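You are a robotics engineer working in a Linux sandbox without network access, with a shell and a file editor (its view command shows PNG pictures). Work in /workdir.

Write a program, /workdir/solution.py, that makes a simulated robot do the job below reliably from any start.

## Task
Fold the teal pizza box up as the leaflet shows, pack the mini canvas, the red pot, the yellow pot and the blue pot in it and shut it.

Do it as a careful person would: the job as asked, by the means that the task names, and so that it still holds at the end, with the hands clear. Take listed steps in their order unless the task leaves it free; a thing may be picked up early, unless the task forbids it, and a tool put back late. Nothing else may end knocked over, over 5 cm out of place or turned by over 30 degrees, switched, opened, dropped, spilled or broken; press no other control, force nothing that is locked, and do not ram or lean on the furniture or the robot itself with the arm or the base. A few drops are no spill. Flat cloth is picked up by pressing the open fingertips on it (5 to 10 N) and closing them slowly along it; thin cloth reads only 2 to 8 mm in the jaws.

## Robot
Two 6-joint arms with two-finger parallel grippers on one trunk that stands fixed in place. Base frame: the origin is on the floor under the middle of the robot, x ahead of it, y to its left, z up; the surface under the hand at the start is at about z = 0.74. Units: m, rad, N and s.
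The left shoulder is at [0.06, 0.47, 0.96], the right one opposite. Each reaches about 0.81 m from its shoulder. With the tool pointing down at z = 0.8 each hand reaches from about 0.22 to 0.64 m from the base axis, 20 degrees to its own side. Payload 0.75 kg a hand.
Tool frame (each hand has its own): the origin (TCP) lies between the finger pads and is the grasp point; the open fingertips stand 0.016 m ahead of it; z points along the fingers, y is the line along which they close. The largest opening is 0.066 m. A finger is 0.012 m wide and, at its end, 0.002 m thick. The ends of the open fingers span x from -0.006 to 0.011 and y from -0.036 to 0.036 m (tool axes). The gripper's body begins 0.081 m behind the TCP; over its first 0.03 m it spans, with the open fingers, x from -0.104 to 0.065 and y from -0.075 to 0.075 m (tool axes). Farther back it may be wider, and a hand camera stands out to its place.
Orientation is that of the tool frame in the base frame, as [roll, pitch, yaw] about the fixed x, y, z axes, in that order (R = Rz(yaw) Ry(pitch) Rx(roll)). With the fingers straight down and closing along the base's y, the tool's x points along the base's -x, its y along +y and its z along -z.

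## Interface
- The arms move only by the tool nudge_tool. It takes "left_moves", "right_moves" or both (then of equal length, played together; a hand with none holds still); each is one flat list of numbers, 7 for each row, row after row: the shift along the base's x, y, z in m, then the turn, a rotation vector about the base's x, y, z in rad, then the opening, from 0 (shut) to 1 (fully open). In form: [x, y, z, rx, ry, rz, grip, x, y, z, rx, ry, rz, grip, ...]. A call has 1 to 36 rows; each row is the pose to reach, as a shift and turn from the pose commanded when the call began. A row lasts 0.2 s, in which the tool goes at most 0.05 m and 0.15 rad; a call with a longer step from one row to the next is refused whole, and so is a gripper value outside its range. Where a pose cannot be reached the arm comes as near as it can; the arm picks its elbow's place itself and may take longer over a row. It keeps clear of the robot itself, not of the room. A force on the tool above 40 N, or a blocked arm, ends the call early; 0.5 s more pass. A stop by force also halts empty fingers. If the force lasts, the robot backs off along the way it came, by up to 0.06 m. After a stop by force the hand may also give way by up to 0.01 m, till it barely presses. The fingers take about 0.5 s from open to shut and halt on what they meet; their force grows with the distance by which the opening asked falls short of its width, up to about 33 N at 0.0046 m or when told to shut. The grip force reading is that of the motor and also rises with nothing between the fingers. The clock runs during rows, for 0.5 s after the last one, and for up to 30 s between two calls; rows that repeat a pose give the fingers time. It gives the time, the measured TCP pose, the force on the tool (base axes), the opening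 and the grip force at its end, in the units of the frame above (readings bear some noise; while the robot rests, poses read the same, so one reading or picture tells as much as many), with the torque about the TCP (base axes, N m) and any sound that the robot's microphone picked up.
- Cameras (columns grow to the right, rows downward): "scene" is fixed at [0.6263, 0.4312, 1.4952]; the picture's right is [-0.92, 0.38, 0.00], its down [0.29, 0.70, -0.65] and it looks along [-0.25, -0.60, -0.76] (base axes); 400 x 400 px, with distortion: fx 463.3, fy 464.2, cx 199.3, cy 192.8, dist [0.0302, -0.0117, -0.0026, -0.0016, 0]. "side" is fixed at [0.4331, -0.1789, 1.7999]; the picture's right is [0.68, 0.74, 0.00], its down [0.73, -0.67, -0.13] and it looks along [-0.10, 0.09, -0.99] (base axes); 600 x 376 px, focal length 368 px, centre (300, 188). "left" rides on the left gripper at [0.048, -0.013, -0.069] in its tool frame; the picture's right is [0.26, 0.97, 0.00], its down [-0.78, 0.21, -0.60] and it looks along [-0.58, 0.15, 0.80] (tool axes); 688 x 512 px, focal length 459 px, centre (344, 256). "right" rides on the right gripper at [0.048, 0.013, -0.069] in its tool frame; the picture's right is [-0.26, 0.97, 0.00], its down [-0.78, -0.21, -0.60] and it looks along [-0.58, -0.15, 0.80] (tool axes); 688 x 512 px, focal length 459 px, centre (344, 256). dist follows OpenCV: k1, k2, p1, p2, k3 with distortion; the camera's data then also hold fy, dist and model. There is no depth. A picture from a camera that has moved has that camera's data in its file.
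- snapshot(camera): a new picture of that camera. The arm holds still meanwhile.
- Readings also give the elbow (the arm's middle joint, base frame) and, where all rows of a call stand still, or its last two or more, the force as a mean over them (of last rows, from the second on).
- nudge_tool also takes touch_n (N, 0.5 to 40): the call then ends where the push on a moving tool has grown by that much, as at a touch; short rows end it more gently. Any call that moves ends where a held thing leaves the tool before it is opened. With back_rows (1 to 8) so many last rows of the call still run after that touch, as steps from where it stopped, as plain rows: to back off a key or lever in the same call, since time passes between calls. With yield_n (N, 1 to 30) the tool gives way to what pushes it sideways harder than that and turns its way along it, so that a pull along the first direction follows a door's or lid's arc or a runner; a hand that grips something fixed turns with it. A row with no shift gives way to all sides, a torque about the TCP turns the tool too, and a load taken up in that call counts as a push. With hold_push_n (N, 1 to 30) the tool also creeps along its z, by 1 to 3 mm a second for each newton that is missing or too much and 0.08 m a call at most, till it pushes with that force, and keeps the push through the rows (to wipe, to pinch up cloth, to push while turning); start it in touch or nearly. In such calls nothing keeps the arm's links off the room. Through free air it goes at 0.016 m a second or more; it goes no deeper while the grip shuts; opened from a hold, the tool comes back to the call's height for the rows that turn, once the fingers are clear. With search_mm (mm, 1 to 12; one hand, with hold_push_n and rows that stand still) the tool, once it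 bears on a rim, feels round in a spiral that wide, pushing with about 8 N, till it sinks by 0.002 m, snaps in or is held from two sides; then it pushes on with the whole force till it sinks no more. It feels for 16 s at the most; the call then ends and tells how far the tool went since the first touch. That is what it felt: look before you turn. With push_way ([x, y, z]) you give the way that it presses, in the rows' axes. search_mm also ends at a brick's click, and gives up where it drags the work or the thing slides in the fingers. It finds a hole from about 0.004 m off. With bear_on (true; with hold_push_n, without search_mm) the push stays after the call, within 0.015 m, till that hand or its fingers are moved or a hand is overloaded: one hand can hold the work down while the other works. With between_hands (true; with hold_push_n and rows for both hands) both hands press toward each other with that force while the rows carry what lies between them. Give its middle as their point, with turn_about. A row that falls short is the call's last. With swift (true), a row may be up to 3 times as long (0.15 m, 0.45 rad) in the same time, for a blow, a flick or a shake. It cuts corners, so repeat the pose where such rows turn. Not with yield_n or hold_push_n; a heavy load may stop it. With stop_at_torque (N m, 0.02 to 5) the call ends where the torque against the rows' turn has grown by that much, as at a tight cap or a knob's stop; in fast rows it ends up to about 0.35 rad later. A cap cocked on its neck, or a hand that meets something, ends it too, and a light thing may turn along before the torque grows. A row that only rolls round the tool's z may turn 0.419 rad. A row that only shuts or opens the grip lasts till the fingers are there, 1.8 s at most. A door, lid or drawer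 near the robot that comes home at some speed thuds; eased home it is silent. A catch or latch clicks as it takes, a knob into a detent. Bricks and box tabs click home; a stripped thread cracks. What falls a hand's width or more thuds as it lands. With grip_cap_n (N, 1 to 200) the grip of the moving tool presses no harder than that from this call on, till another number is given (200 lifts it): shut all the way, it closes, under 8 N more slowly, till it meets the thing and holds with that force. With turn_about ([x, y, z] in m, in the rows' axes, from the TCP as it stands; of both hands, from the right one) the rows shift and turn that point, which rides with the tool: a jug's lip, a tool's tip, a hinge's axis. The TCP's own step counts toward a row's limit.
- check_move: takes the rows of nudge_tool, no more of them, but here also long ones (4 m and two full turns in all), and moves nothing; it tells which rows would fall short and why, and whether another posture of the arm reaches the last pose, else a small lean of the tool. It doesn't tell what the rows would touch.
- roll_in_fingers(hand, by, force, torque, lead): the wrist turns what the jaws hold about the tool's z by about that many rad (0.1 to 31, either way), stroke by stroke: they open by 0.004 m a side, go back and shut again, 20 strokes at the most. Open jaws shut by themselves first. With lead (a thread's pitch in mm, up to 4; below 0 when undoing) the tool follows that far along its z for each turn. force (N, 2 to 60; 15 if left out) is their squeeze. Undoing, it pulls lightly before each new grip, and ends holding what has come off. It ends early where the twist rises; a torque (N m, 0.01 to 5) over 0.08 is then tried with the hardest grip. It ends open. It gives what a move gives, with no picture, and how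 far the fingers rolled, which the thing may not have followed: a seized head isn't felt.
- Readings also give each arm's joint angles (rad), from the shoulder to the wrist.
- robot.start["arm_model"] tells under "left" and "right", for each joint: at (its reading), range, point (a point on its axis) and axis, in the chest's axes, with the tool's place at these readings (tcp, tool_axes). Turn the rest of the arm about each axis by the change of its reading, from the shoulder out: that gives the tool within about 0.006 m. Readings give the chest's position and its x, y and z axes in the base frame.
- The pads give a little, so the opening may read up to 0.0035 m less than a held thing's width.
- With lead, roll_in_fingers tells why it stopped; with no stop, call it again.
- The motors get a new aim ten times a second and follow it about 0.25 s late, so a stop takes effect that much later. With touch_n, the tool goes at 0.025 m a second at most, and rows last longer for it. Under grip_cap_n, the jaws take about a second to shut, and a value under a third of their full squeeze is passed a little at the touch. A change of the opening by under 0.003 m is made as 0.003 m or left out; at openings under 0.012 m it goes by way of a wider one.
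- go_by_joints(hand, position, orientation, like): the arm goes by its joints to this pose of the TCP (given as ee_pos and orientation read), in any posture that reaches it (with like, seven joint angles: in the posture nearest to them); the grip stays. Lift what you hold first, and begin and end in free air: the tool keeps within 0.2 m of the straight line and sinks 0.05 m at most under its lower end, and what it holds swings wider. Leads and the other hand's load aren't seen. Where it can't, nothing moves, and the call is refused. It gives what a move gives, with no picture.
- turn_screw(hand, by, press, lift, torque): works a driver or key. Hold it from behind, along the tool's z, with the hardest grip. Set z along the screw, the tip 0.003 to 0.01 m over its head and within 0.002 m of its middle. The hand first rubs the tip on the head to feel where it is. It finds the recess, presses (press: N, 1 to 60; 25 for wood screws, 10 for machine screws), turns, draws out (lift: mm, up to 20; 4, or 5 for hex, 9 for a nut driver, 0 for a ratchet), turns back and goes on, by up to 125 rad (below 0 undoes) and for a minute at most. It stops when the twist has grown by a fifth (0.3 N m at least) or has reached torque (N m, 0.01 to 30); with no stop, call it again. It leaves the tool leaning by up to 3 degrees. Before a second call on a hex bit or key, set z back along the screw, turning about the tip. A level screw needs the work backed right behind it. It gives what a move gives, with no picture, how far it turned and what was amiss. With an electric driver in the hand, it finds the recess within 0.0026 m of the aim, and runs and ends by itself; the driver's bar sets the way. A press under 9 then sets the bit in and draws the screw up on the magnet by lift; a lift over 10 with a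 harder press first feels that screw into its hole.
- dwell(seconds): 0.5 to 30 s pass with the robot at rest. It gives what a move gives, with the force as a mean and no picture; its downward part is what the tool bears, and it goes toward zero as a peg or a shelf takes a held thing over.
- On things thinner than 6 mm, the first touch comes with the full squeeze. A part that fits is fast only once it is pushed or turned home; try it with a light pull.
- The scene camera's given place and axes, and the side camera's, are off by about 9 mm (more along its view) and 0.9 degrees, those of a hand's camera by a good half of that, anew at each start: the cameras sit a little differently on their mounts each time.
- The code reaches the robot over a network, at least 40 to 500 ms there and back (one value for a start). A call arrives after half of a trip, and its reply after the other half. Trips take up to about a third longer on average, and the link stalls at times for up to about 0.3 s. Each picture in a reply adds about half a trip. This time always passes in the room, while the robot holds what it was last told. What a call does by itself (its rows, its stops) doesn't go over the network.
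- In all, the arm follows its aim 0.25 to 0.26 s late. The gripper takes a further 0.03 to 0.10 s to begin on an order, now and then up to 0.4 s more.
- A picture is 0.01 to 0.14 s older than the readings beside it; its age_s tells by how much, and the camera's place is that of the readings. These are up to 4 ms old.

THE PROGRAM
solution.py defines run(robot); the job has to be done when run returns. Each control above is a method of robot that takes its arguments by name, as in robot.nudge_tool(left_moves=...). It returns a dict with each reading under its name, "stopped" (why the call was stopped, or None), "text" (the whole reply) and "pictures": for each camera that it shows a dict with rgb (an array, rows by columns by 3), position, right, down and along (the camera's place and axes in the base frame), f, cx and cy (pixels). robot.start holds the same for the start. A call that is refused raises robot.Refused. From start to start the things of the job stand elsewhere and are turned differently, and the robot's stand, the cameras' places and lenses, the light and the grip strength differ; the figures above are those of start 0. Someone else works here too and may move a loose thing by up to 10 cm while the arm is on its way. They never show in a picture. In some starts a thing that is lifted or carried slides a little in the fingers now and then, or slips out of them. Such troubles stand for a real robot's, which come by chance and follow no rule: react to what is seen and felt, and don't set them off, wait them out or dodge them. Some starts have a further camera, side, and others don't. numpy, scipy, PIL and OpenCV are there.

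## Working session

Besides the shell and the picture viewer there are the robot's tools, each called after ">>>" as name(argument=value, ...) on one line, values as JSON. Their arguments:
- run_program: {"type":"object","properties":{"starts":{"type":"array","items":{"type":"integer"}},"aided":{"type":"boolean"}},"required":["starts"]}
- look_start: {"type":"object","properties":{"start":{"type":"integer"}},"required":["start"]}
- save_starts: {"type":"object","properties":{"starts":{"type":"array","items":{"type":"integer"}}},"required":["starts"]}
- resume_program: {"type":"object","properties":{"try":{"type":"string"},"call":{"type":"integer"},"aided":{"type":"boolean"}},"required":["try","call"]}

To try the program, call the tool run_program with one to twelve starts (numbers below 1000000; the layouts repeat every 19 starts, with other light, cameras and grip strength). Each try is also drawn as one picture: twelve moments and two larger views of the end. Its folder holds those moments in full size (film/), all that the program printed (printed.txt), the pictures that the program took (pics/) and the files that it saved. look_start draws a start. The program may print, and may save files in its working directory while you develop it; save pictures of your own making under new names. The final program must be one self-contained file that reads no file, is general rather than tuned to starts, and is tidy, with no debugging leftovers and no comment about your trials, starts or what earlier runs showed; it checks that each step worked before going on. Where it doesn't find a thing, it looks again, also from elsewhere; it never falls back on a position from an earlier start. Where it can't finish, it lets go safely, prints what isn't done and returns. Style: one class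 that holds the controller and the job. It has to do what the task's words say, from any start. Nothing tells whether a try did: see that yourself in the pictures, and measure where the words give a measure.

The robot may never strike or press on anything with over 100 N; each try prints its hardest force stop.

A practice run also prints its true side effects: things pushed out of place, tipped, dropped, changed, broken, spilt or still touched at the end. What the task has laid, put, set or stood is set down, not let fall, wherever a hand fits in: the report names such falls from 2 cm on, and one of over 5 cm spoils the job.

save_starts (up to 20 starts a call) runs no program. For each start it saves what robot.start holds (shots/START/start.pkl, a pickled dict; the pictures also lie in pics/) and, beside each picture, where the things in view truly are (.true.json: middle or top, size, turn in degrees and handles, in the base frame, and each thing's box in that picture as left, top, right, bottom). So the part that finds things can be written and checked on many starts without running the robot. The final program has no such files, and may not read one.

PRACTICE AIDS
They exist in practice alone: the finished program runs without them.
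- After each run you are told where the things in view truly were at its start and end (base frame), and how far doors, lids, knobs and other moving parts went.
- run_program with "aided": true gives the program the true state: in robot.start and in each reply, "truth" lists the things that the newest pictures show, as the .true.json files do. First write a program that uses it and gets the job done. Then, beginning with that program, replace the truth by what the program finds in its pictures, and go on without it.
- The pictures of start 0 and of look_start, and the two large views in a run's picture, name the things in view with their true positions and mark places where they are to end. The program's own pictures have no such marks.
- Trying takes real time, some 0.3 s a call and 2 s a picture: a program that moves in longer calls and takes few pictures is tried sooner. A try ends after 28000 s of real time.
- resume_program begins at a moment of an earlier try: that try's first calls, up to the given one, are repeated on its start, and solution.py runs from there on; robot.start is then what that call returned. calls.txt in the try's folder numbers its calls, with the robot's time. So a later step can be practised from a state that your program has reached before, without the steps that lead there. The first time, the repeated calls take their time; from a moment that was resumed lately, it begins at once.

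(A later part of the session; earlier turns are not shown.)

View /workdir/v/a.png

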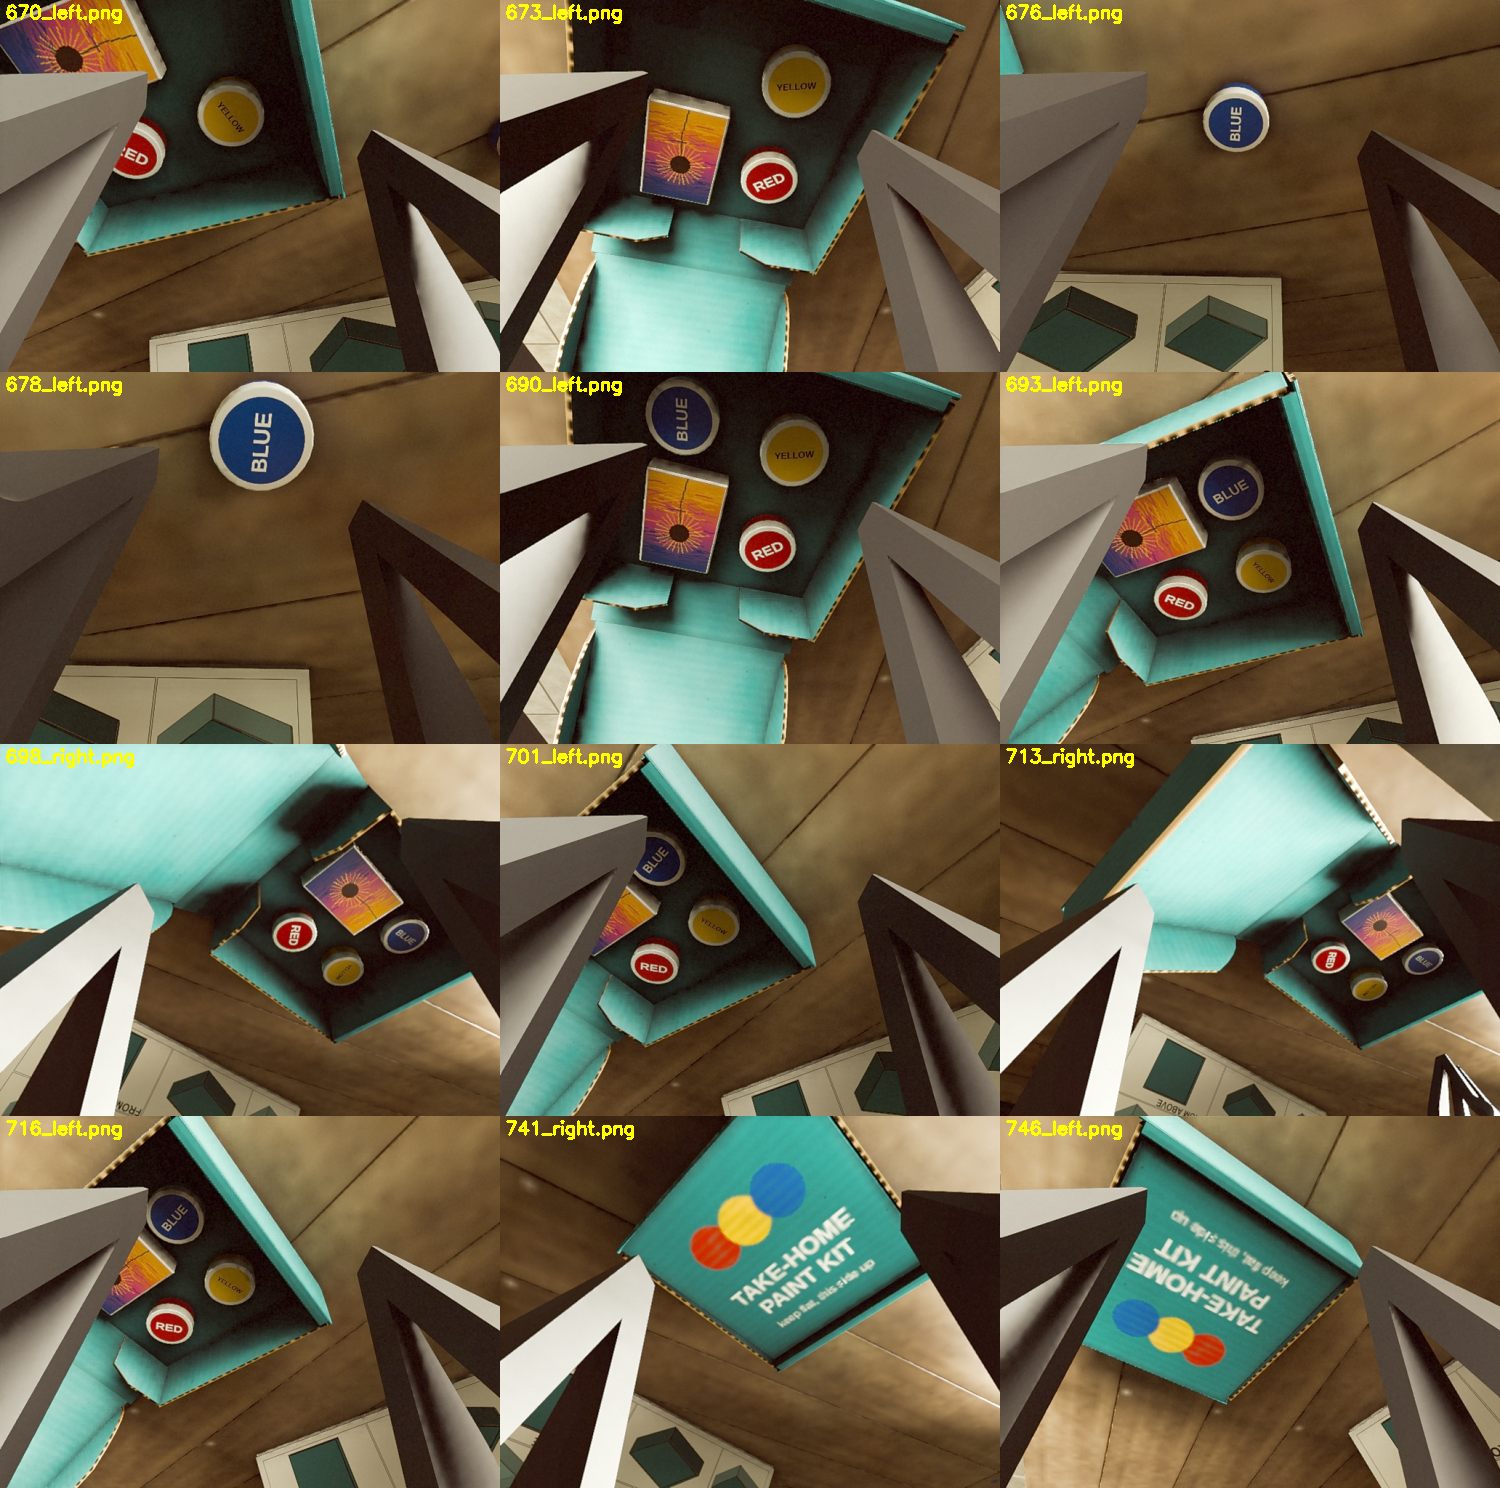

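```bash
cd /workdir && cmp job.py solution.py && sed -n 1,520p solution.py
```

```text
"""Fold a pizza box from its flat blank, pack a canvas and three pots in it and shut it.

Lengths are in mm, forces in N and angles in degrees; only the arms' joint angles are in rad.
Poses are 4 x 4 matrices. The box frame lies under the middle of the base panel, with y toward
the lid. The tip frame has the tool's axes and lies midway between the ends of the fingers.

One Kalman filter holds the errors of the arms and cameras, the pose of the box and the angles
of its creases. Every picture updates it by fitting the edges of a jointed model of the blank.
"""
import re
from collections import namedtuple
from contextlib import suppress
from functools import partial
from itertools import cycle, islice, product
from types import SimpleNamespace

import cv2
import numpy as np
from scipy.spatial.distance import cdist
from scipy.spatial.transform import Rotation

X, Y, Z = np.eye(3)
TABLE = 740.0


# ------------------------------------------------------------------------------- geometry

def shift(vector):
    """Translation by a vector, or by each of an array of vectors."""
    vector = np.asarray(vector, float)
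    pose = np.tile(np.eye(4), vector.shape[:-1] + (1, 1))
    pose[..., :3, 3] = vector
    return pose


def spin(axis, angle=1.0):
    """Rotation about an axis by an angle, or by a rotation vector; takes arrays too."""
    vector = np.asarray(angle, float)[..., None] * axis
    pose = shift(np.zeros(vector.shape))
    turns = Rotation.from_rotvec(vector.reshape(-1, 3), degrees=True)
    pose[..., :3, :3] = turns.as_matrix().reshape(vector.shape + (3,))
    return pose


def rigid(six):
    """Pose from a shift and a rotation vector."""
    return shift(six[..., :3]) @ spin(six[..., 3:])


def about(point, axis, angle):
    """Rotation about a line through a point."""
    return shift(point) @ spin(axis, angle) @ shift(-np.asarray(point, float))


def carry(pose, points):
    """Points moved by a pose. An array of poses gives one set of points for each."""
    moved = np.asarray(points, float) @ np.swapaxes(pose[..., :3, :3], -1, -2)
    return moved + (pose[:3, 3] if pose.ndim == 2 else pose[..., None, :3, 3])


def difference(start, end):
    """Shift and rotation vector that lead from one pose to another, in the outer axes."""
    turn = Rotation.from_matrix(end[:3, :3] @ start[:3, :3].T).as_rotvec(degrees=True)
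    return end[:3, 3] - start[:3, 3], turn


def between(start, end, part):
    """The pose so far along the straight way from one pose to another."""
    offset, turn = difference(start, end)
    return shift(start[:3, 3] + offset * part) @ spin(turn, part) @ shift(-start[:3, 3]) @ start


def sin(angle):
    return np.sin(np.radians(angle))


def cos(angle):
    return np.cos(np.radians(angle))


def heading(angle):
    """Level unit vector that points this way."""
    return np.array([cos(angle), sin(angle), 0.0])


def bearing(vector):
    """The way a vector points, seen from above."""
    return np.degrees(np.arctan2(vector[1], vector[0]))


def wrap(angle):
    return (angle + 180) % 360 - 180


def length(vectors):
    return np.linalg.norm(vectors, axis=-1)


def inside(polygon, point, margin=0.0):
    """Whether a point, seen from above, lies so far inside a polygon."""
    return cv2.pointPolygonTest(np.float32(polygon), (float(point[0]), float(point[1])), True) >= margin


def laid(place):
    """Pose on the table from x, y and a turn; takes an array of places too."""
    place = np.asarray(place, float)
    return shift(place * (1, 1, 0) + TABLE * Z) @ spin(Z, place[..., 2])


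def gap(points, others):
    """Least distance between two sets of points, seen from above."""
    return cdist(np.atleast_2d(points)[:, :2], others[:, :2]).min(initial=np.inf)


def tool(look, lean=0.0, behind=0.0):
    """Fingers down, the camera looking along `look`, the wrist leaning toward `behind`."""
    return spin(np.cross(Z, heading(behind)), lean) @ spin(Z, look) @ spin(Y, 180)


def jaws(point, pointing, closing):
    """Pose of the tips at a point, from the way the fingers point and the line they close along."""
    pose = shift(point)
    pose[:3, :3] = np.c_[np.cross(closing, pointing), closing, pointing]
    return pose


# ------------------------------------------------------------------------------- the robot

SIDE = {'left': -1, 'right': 1}
OTHER = {'left': 'right', 'right': 'left'}
SHOULDER = {hand: np.array([60.0, -470.0 * side, 960.0]) for hand, side in SIDE.items()}
UPPER_ARM, ELBOW_BEND, FOREARM, WRIST_TO_TCP = 305.8, 0.1956, 300.1, 199.8
JOINT_LOW = np.array([-3.05, -1.81, 0.25, -3.05, 0.05, -3.05])
JOINT_HIGH = np.array([3.05, 1.22, 3.10, 3.05, 2.19, 3.05])
JOINT_STIFFNESS = np.array([43, 265, 227, 10, 37, 10]) * 1000.0
OPEN, UPRIGHT_REACH, FAR_REACH = 66.0, 600.0, 705.0
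TIP = shift((4.0, 0.0, 14.7))
CAMERA_MOUNT = {
    hand: np.array([[-0.2556 * side, -0.7757, -0.5768, 48.0],
                    [0.9668, -0.2050 * side, -0.1527 * side, 12.6 * side],
                    [0.0, -0.5968, 0.8024, -70.0],
                    [0.0, 0.0, 0.0, 1.0]]) for hand, side in SIDE.items()}
# Outline of one finger as its camera sees it, in the tip frame, y counted outward from its pad.
FINGER = np.array([(14.5, 19.5, -45), (4.8, 0.8, 0), (4.8, 0.3, 0), (-4.8, 0.3, 0), (-13.1, 0.3, -45)])

# Top and front of the beam that carries the arms and overhangs the table.
BEAM = [np.vstack([np.linspace((195, -600, 835), (195, 600, 835), 40),
                   np.linspace((x, 600, z), (x, -600, z), 40)]) for x, z in ((-200, 835), (195, 785))]
SIGHT = 28.0  # how far ahead of the fingers' line the camera sees past their ends
REST = {hand: np.array([310.0, -270.0 * side, 970.0]) for hand, side in SIDE.items()}
# Where the tips may hover: in front of the robot's beam and short of the back of the table.
AIRSPACE = [(260, 450), (540, 450), (540, -220), (350, -420), (260, -420)]

# A waypoint: pose of the tip frame, opening (None keeps it) and the wrench to exert there.
Aim = namedtuple('Aim', 'pose opening wrench', defaults=(None, np.zeros(6)))


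def remoteness(point):
    """How far a point lies from the nearer shoulder, seen from above."""
    return min(length((point - shoulder)[:2]) for shoulder in SHOULDER.values())


def arm_frames(hand, joints):
    """The frames of the six joints and of the TCP; takes an array of postures too."""
    side, q = SIDE[hand], np.moveaxis(np.degrees(joints), -1, 0)
    bend = np.degrees(ELBOW_BEND)
    frames = [shift(SHOULDER[hand]) @ spin(Z, side * q[0])]
    for link in (spin(Y, q[1] + bend), shift(UPPER_ARM * Z) @ spin(Y, q[2] - bend),
                 shift(FOREARM * Z) @ spin(Z, side * q[3]), spin(Y, q[4]), spin(Z, side * q[5]),
                 shift(WRIST_TO_TCP * Z)):
        frames.append(frames[-1] @ link)
    return frames


def arm_joints(hand, tcp):
    """The elbow-up posture for a pose of the TCP, or None if it lies too far away."""
    side = SIDE[hand]
    wrist = tcp[:3, 3] - WRIST_TO_TCP * tcp[:3, 2] - SHOULDER[hand]
    fold = (wrist @ wrist - UPPER_ARM ** 2 - FOREARM ** 2) / (2 * UPPER_ARM * FOREARM)
    if fold > 1:
        return None
    swing, elbow = np.arctan2(wrist[1], wrist[0]), np.arccos(fold)
    upper = (np.arctan2(length(wrist[:2]), wrist[2])
             - np.arctan2(FOREARM * np.sin(elbow), UPPER_ARM + FOREARM * fold))
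    rest = (spin(Z, np.degrees(swing)) @ spin(Y, np.degrees(upper + elbow))).T @ tcp
    return np.array([side * swing, upper - ELBOW_BEND, elbow + ELBOW_BEND,
                     side * np.arctan2(rest[1, 2], rest[0, 2]), np.arccos(min(rest[2, 2], 1)),
                     side * np.arctan2(rest[2, 1], -rest[2, 0])])


def joint_lag(hand, joints, wrench=np.zeros(6)):
    """How far the joints trail their command under gravity and a wrench on the TCP,
    and how much further friction holds them back."""
    frames = arm_frames(hand, joints)
    axes = np.array([frame[:3, k] for frame, k in zip(frames, (2, 1, 1, 2, 1, 2))])
    axes *= np.array([SIDE[hand], 1, 1, SIDE[hand], 1, SIDE[hand]])[:, None]
    origins = np.array([frame[:3, 3] for frame in frames[:6]])
    shoulder, elbow, wrist = origins[1:4]

    def torque(point, force):
        return (np.cross(point - origins, force) * axes).sum(1)

    weight = (torque(0.3 * shoulder + 0.7 * elbow, -7.8 * Z) * (np.arange(6) <= 1)
              + torque((elbow + wrist) / 2, -6.9 * Z) * (np.arange(6) <= 2)
              + torque(wrist + 80 * frames[5][:3, 2], -7.8 * Z)) / 1000
    sag = (np.array([0, 3.9, 0, 0, 0.5, 0]) + np.array([0, 2.3, 2.9, 14, 17, 0]) * weight) / 1000
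    give = (torque(frames[6][:3, 3], wrench[:3]) + axes @ wrench[3:]) / JOINT_STIFFNESS
    friction = np.array([5, 3.5 + 1.1 * abs(weight[1]), 7.5, 2.5, 2.3, 4.6]) / 1000
    return give - sag, friction


def within_hand(points, opening, margin):
    """Which of these points of the tip frame lie within a margin of the fingers or the gripper."""
    x, y, depth = np.moveaxis(points * (1, 1, -1), -1, 0)
    fingers = (depth > -margin) & (abs(x) < 6 + depth / 4 + margin) & (abs(y) < opening / 2 + 0.42 * depth + margin)
    body = (depth > 95 - margin) & (abs(x + 23) < 85 + margin) & (abs(y) < 75 + margin)
    return (fingers & (depth < 95) | body) & (depth < 260)


def finger_outline(opening, side):
    """Corners of one finger's outline in the tip frame."""
    return (FINGER + Y * opening / 2) * (1, side, 1)


# ------------------------------------------------------------------------------- the blank

# A panel turns about the line through `hinge`, lifting the edge that lies `outward` of it.
Panel = namedtuple('Panel', 'parent hinge outward outline')
HALF_CARD = 1.4
SIDE_HINGE, EAR_HINGE, END_HINGE, WALL, ROOF, WING_HINGE, LID = 86.5, 88.3, 91.5, 51.3, 6.9, 82.0, 173.1


def blank_panels():
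    """The panels of the flat blank in the box frame, each after the one it hangs on."""
    def both(half):
        return half + [(-x, y) for x, y in reversed(half)]

    panels = {
        'base': Panel(None, None, None, both([(86.5, -91.5), (86.5, 91.5)])),
        'front wall': Panel('base', -91.5 * Y, -Y, both([(87.8, -142.5), (87.8, -91.5)])),
        'wall top': Panel('front wall', -142.5 * Y, -Y, both([(83.5, -149.4), (83.5, -142.5)])),
        'inner wall': Panel('wall top', -149.4 * Y, -Y, both(
            [(30, -199), (31, -201.7), (63, -201.7), (64, -199), (81, -199), (83.4, -149.4)])),
        'back wall': Panel('base', 91.5 * Y, Y, both([(86.5, 91.5), (86.5, 142.8)])),
        'lid': Panel('back wall', 142.8 * Y, Y, both([(82.3, 142.8), (82.3, 315.9)])),
        'flap': Panel('lid', 315.9 * Y, Y, both([(77.5, 315.9), (65.5, 358)]))}
    side = [(86.5, -88.3), (137.8, -88.3), (137.8, 88.3), (86.5, 88.3)]
    ear = [(89.5, 88.3), (136, 88.3), (136, 127.5), (126, 148), (89.5, 148)]
    wing = [(82.3, 150.5), (90, 152), (100, 158.5), (108, 168), (125, 198.5), (125, 293), (82.3, 312)]
    for name, x in (('left', -1), ('right', 1)):
        panels[f'{name} side'] = Panel('base', SIDE_HINGE * x * X, x * X, np.multiply(side, (x, 1)))
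        panels[f'{name} wing'] = Panel('lid', WING_HINGE * x * X, x * X, np.multiply(wing, (x, 1)))
        for end, y in (('front', -1), ('back', 1)):
            panels[f'{name} {end} ear'] = Panel(f'{name} side', EAR_HINGE * y * Y, y * Y,
                                                np.multiply(ear, (x, y)))
    return panels


PANELS = blank_panels()
SLOTS = [np.multiply([(29, -86.5), (65.7, -86.5), (65.7, -82), (29, -82)], (x, 1)) for x in (-1, 1)]
CHART_CORNER, CHART_SCALE = np.array([-150, -215]), 4


def blank_chart():
    """Raster of the flat blank that holds each panel's number, and -1 where there is no card."""
    chart = np.full((590 * CHART_SCALE, 300 * CHART_SCALE), -1, np.int16)
    shapes = [(k, panel.outline) for k, panel in enumerate(PANELS.values())]
    for number, outline in shapes + [(-1, slot) for slot in SLOTS]:
        cv2.fillPoly(chart, [np.int32(np.round((outline - CHART_CORNER) * CHART_SCALE))], number)
    return chart


CHART = blank_chart()


def panel_at(points):
    """Number of the panel at points of the flat blank."""
    cells = np.clip((points[..., :2] - CHART_CORNER) * CHART_SCALE + 0.5, 0, np.flip(CHART.shape) - 1)
    return CHART[cells[..., 1].astype(int), cells[..., 0].astype(int)]


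def blank_edges(spacing):
    """Points along all edges of the panels, with their outward normals and panel numbers."""
    rings = [(k, np.array(panel.outline, float), 1) for k, panel in enumerate(PANELS.values())]
    rows = []
    for number, ring, sense in rings + [(0, slot, -1) for slot in SLOTS]:
        sense *= np.sign(cv2.contourArea(np.float32(ring), oriented=True))
        for start, end in zip(ring, np.roll(ring, -1, 0)):
            count = round(length(end - start) / spacing)
            normal = sense * np.cross([*(end - start), 0], Z) / length(end - start)
            rows += [(*(start + (end - start) * (k + 0.5) / count), 0, *normal, number)
                     for k in range(count)]
    rows = np.array(rows)
    points, normals = rows[:, :3], rows[:, 3:6]
    return SimpleNamespace(points=points, normals=normals, panel=rows[:, 6].astype(int),
                           cut=panel_at(points + normals) < 0)


def blank_dots(spacing):
    """An even grid of points on the flat blank, with their panel numbers."""
    x, y = np.mgrid[-135:136:spacing, -195:356:spacing].reshape(2, -1)
    points = np.c_[x, y, 0 * x].astype(float)
    points = points[panel_at(points) >= 0]
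    return SimpleNamespace(points=points, panel=panel_at(points))


def blank_rings(spacing):
    """Each panel's outline with corners added, so that it can be drawn from close by."""
    rings = []
    for panel in PANELS.values():
        ring = np.c_[panel.outline, np.zeros(len(panel.outline))]
        rings.append(np.vstack([np.linspace(start, end, int(length(end - start) / spacing) + 1, False)
                                for start, end in zip(ring, np.roll(ring, -1, 0))]))
    return rings


EDGES, DOTS, RINGS = blank_edges(4), blank_dots(15), blank_rings(40)

# Layout of the filter's state. A hand has six joint offsets, a shift of its shoulder and the
# error of its camera's mount; a fixed camera has the error of its pose. JITTER is the part of
# the error that belongs to one picture alone. BOX holds x, y, z, two tilts and the turn.
ERRORS = {'left': slice(0, 15), 'right': slice(15, 30), 'scene': slice(30, 36), 'side': slice(36, 42)}
JITTER, BOX, PLACE, LEVEL = slice(42, 48), slice(48, 54), [48, 49, 53], slice(50, 53)
CREASE = {name: 54 + k for k, name in enumerate(list(PANELS)[1:])}
STATE_SIZE = 54 + len(CREASE)


def box_pose(states):
    box = states[..., BOX]
    return shift(box[..., :3]) @ spin(Z, box[..., 5]) @ spin(X, box[..., 3]) @ spin(Y, box[..., 4])


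def panel_poses(states):
    """For each panel, the pose that takes its middle plane from the flat blank into the room."""
    poses = {'base': box_pose(states) @ shift(HALF_CARD * Z)}
    for name, index in CREASE.items():
        panel = PANELS[name]
        poses[name] = poses[panel.parent] @ about(panel.hinge, np.cross(panel.outward, Z),
                                                  states[..., index])
    return np.stack(list(poses.values()), -3)


def on_panels(poses, panels, points):
    """Points of the flat blank, each moved with its panel."""
    chosen = poses[..., panels, :3, :]
    return (chosen[..., :3] @ points[..., None])[..., 0] + chosen[..., 3]


def first_face(poses, eye, points):
    """How far along the line of sight to each point (1 is at the point) card is first met."""
    inverse = np.linalg.inv(poses)
    start = carry(inverse, eye[None])
    way = carry(inverse, points) - start
    far = (np.sign(start[..., 2]) * HALF_CARD - start[..., 2]) / (way[..., 2] + 1e-9)
    hit = (far > 0) & (panel_at(start + far[..., None] * way) == np.arange(len(poses))[:, None])
    return np.where(hit, far, np.inf).min(0)


# ------------------------------------------------------------------------------- pictures

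def project(picture, points):
    """Pixels of points that are given in the camera's own axes."""
    depth = np.maximum(points[..., 2], 5.0)
    x, y = points[..., 0] / depth, points[..., 1] / depth
    if 'dist' in picture:
        k1, k2, p1, p2, k3 = picture['dist']
        r2 = np.minimum(x * x + y * y, 1.0)
        gain = 1 + r2 * (k1 + r2 * (k2 + r2 * k3))
        x, y = (x * gain + 2 * p1 * x * y + p2 * (r2 + 2 * x * x),
                y * gain + 2 * p2 * x * y + p1 * (r2 + 2 * y * y))
    return np.stack([picture['f'] * x + picture['cx'],
                     picture.get('fy', picture['f']) * y + picture['cy']], -1)


def sample(image, pixels):
    """Values of an image at an array of pixels; zero outside it."""
    flat = np.float32(np.clip(pixels, -9, 9999)).reshape(-1, 2)
    padded = np.resize(flat, (len(flat) // 1000 + 1, 1000, 2))
    values = cv2.remap(image, padded, None, cv2.INTER_LINEAR).reshape(-1, *image.shape[2:])
    return values[:len(flat)].reshape(pixels.shape[:-1] + image.shape[2:])


def tealness(rgb, shade=0.0):
    """About 0.4 on the card, 0 on grey things and below 0 on wood and on the cut edges.

    In deep shadow the card shows no hue; `shade` lets such darkness count for it.
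    """
    red, green, blue = np.moveaxis(cv2.GaussianBlur(np.float32(rgb), (0, 0), 0.8), -1, 0)
    return (green - red + shade - np.maximum(blue - 1.2 * green, 0)) / (green + red + 8)


# A paint against the white rim of its pot: its hue, as the bearing of (log red / green, log green /
# blue), how far that varies with the light, its darkest channel, and the share of it that glare leaves.
Paint = namedtuple('Paint', 'hue spread darkest in_glare')
# The things to pack, in their order: width, the opening read when it is held, height, points that
# cover it, and a pot's paint.
Thing = namedtuple('Thing', 'width grip height points colour')
POT = np.array([radius * heading(angle) for radius in (8, 20.5) for angle in range(0, 360, 30)])
WAYS = np.array([heading(angle)[:2] for angle in range(0, 360, 20)])
CANVAS, FLOWER = np.mgrid[-26:26:6j, -38:38:8j, 0:1].reshape(3, -1).T, 6.5 * Y
THINGS = {'mini canvas': Thing(52, 46, 18, CANVAS, None),
          'red pot': Thing(41, 40, 20, POT, Paint(17, 30, 2, 1)),
          'yellow pot': Thing(41, 40, 20, POT, Paint(75, 18, 2, 0.2)),
          'blue pot': Thing(41, 40, 20, POT, Paint(243, 46, 0, 1))}


def spot_pot(top, usable, colour):
    """Find a disc of this colour in a white ring, in a top view with 1 mm to the pixel."""
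    light = np.log(cv2.GaussianBlur(top, (0, 0), 0.8) + 10)
    bright = cv2.morphologyEx(light.min(-1), cv2.MORPH_TOPHAT, np.ones((7, 7), np.uint8))
    hoop = np.float32(abs(length(np.mgrid[-21:22, -21:22].T) - 19) < 1.5)
    likely = cv2.filter2D(np.minimum(bright, 0.12), -1, hoop) * usable
    cells = np.argwhere(likely >= max(np.quantile(likely, 0.99), 1e-3))
    if not len(cells):
        return 0.0, np.zeros(2, int), 0.0
    disc, ring, outside = (sample(light, np.flip(cells[:, None] + radius * WAYS, -1)) for radius in (15, 19, 23.5))
    tint = -np.diff((disc - ring).mean(1))
    depth = np.interp(np.exp(disc[..., colour.darkest].mean(1)), (110, 210), (1, colour.in_glare))
    alike = (abs(wrap(bearing(tint.T) - colour.hue)) < colour.spread / depth ** 0.4) & (length(tint) > 0.18 * depth)
    white = np.ptp(ring.mean(1), axis=-1) < 0.7
    inner = np.sort((ring - disc)[..., colour.darkest])[:, 2:7].mean(1)
    outer = np.sort((ring - outside).max(-1))[:, 7:12].mean(1)
    score = np.minimum(inner / (0.075 * depth), outer / 0.1) * alike * white
    best = np.argmax(inner * (score >= score.max() / 2))
    return score.max(), cells[best], 0.0


def painting(spacing):
    """Points of the painting, a dark flower before a sunset, with their brightness and two tints."""
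    x, y = np.mgrid[-22:23:spacing, -32:33:spacing].reshape(2, -1)
    radius = length(np.c_[x, y] - FLOWER[:2])
    shades = np.transpose([
        np.interp(y, (-34, -12, 0, 12, 24, 35), sky) + np.interp(radius, (5, 8, 16, 20), flower) for sky, flower in (
            ((0.9, 0.6, 0.2, 0, -1, -1.7), (-3.4, 0.2, 0.3, 0)),
            ((-1.4, -0.4, 0.7, 0.8, 1.5, 2), (-1.7, -1.2, -0.6, 0)),
            ((-0.6, 0.5, 1, 0.8, -1, -2.9), (0.4, -0.5, 0, 0)))])
    return np.c_[x, y, 0 * x], (shades - shades.mean(0)) / shades.std(0)


def spot_canvas(top, usable):
    """Find the painting and its turn in a top view with 1 mm to the pixel."""
    red, green, blue = np.moveaxis(cv2.GaussianBlur(top, (0, 0), 1) + 10, -1, 0)
    total = red + green + blue
    light = np.dstack([np.log(total), (blue - green) / total, (red - green) / total])
    spots = cv2.GaussianBlur(light[..., 0], (0, 0), 9) - cv2.GaussianBlur(light[..., 0], (0, 0), 4)
    peaks = np.argwhere((spots == cv2.dilate(spots, np.ones((9, 9)))) & usable & (spots > 0.03))
    if len(peaks):
        heart, petals = (np.sort(sample(light[..., 0], np.flip(peaks[:, None] + radius * WAYS, -1)))
                         for radius in (3.5, 10))
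        peaks = peaks[petals[:, 1] > heart[:, -3] + 0.12]
    if not len(peaks):
        return 0.0, np.zeros(2, int), 0.0
    for spacing, turns in ((4, np.arange(0, 360, 10)), (2, np.arange(-14, 15, 2))):
        points, shades = painting(spacing)
        poses = shift(np.c_[peaks, 0 * peaks[:, 0]])[:, None] @ spin(Z, turns + (turn if spacing == 2 else 0))
        poses = poses.reshape(-1, 4, 4) @ shift(-FLOWER)
        seen = sample(light, carry(poses, points)[..., 1::-1])
        scores = ((seen * shades).mean(1) / (seen.std(1) + 0.003)) @ (0.75, 0.46, 0.28)
        best = poses[scores.argmax()]
        turn, peaks = bearing(best[:, 0]), carry(best, FLOWER)[:2] + np.mgrid[-1:2, -1:2].reshape(2, -1).T
    return scores.max(), np.clip(best[:2, 3].round().astype(int), 0, np.array(usable.shape) - 1), turn


# ------------------------------------------------------------------------------- the workplace

# Places of the box (x, y, turn) at which both arms can do each part of the job.
FOR_SIDES, FOR_FRONT, FOR_LID, FOR_PACKING = (400, -70, 168), (370, -30, 180), (390, -10, 165), (410, 20, 165)
# Where the open box leaves the hands a way to things that lie beyond it.
DRAWN_ASIDE = (360, -70, 165)
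# Between these places the lid swings past the robot's pillar without touching it.
DETOUR = (395, -240, 25), (395, -240, 92)
# The part of the room that is table however the robot stands to it.
SURELY_TABLE = [(285, -430), (285, -12), (595, 250), (680, 165), (680, -120), (400, -430)]
# The part of it in which a hand that presses on the blank keeps off the leaflet.
PRESSABLE = [(285, -420), (285, -12), (500, 165), (570, 165), (570, -230), (390, -420)]
# Views that cover the table: the hand, the point it looks at and the way it looks.
OUTLOOKS = [('left', 480, 300, -100), ('left', 310, 300, -70), ('left', 520, -20, -60), ('left', 500, 290, 0),
            ('left', 640, 150, -10), ('left', 400, 380, 20), ('left', 400, 60, -70), ('left', 250, 340, -130),
            ('right', 550, -70, 10), ('left', 520, 130, -20), ('right', 400, -180, -30)]
# Points on the small panels, where a fingertip can steer the flat blank.
HANDLES = np.array([(side * x, y, 0.0) for side in (-1, 1) for x, y in (
    (45, -175), (112, -118), (112, -60), (112, 0), (112, 60), (112, 118), (35, 117), (103, 240), (40, 336))])

FRONT_EDGE = -93 * Y
FLAP_GRIP = jaws(328 * Y, -Y, Z)
WINGS = 'right wing', 'left wing'
BACK_OFF, OVER_WALL, OVER_THINGS = 80.0, 62.0, 33.0
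# The area round the open lid in which a hand can't get down to the table.
BESIDE_LID = np.mgrid[-150:151:15, 120:331:15, 0:1].reshape(3, -1).T
# A point at which a hand may set a thing down, looking that way; the lower its cost, the better.
Target = namedtuple('Target', 'cost hand point look')
# How the lid may stand once it has been pushed over: sprung back, ajar or shut.
LID_CREASES = 'back wall', 'lid', 'flap'
LID_STATES = [{'back wall': wall, 'lid': lid, 'flap': flap}
              for wall, lid, flap in ((54, 10, 70), (54, 50, 72), (82, 60, 60), (84, 78, 88), (88, 93, 86))]
# Where in the box each thing goes, clear of the walls by the width of a finger.
BERTHS = {'mini canvas': (27, 30), 'red pot': (-36, 36), 'yellow pot': (-34, -38), 'blue pot': (34, -42)}


class Setback(Exception):
    """A move or a step did not go as planned; it may be tried again."""


class PizzaBoxJob:
    """The controller of the two arms, their eyes and the job."""

    def __init__(self, robot):
        self.robot = robot
        self.reading = robot.start
        self.sounds = ''
        self.mean = np.zeros(STATE_SIZE)
        self.cov = np.zeros((STATE_SIZE, STATE_SIZE))
        for camera, place in ERRORS.items():
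            arm = [0.03] * 6 + [3] * 3 + [5] * 3 + [0.5] * 3
            self.assume(place, 0, arm if camera in SIDE else [9, 9, 16, 0.9, 0.9, 0.9])
        self.frame = np.eye(4)
        self.arms = {hand: SimpleNamespace(opening=OPEN, busy=False, unload=None, sighted=False, backdrop=-1.0)
                     for hand in SIDE}
        for hand in SIDE:
            self.lose_track(hand)
```

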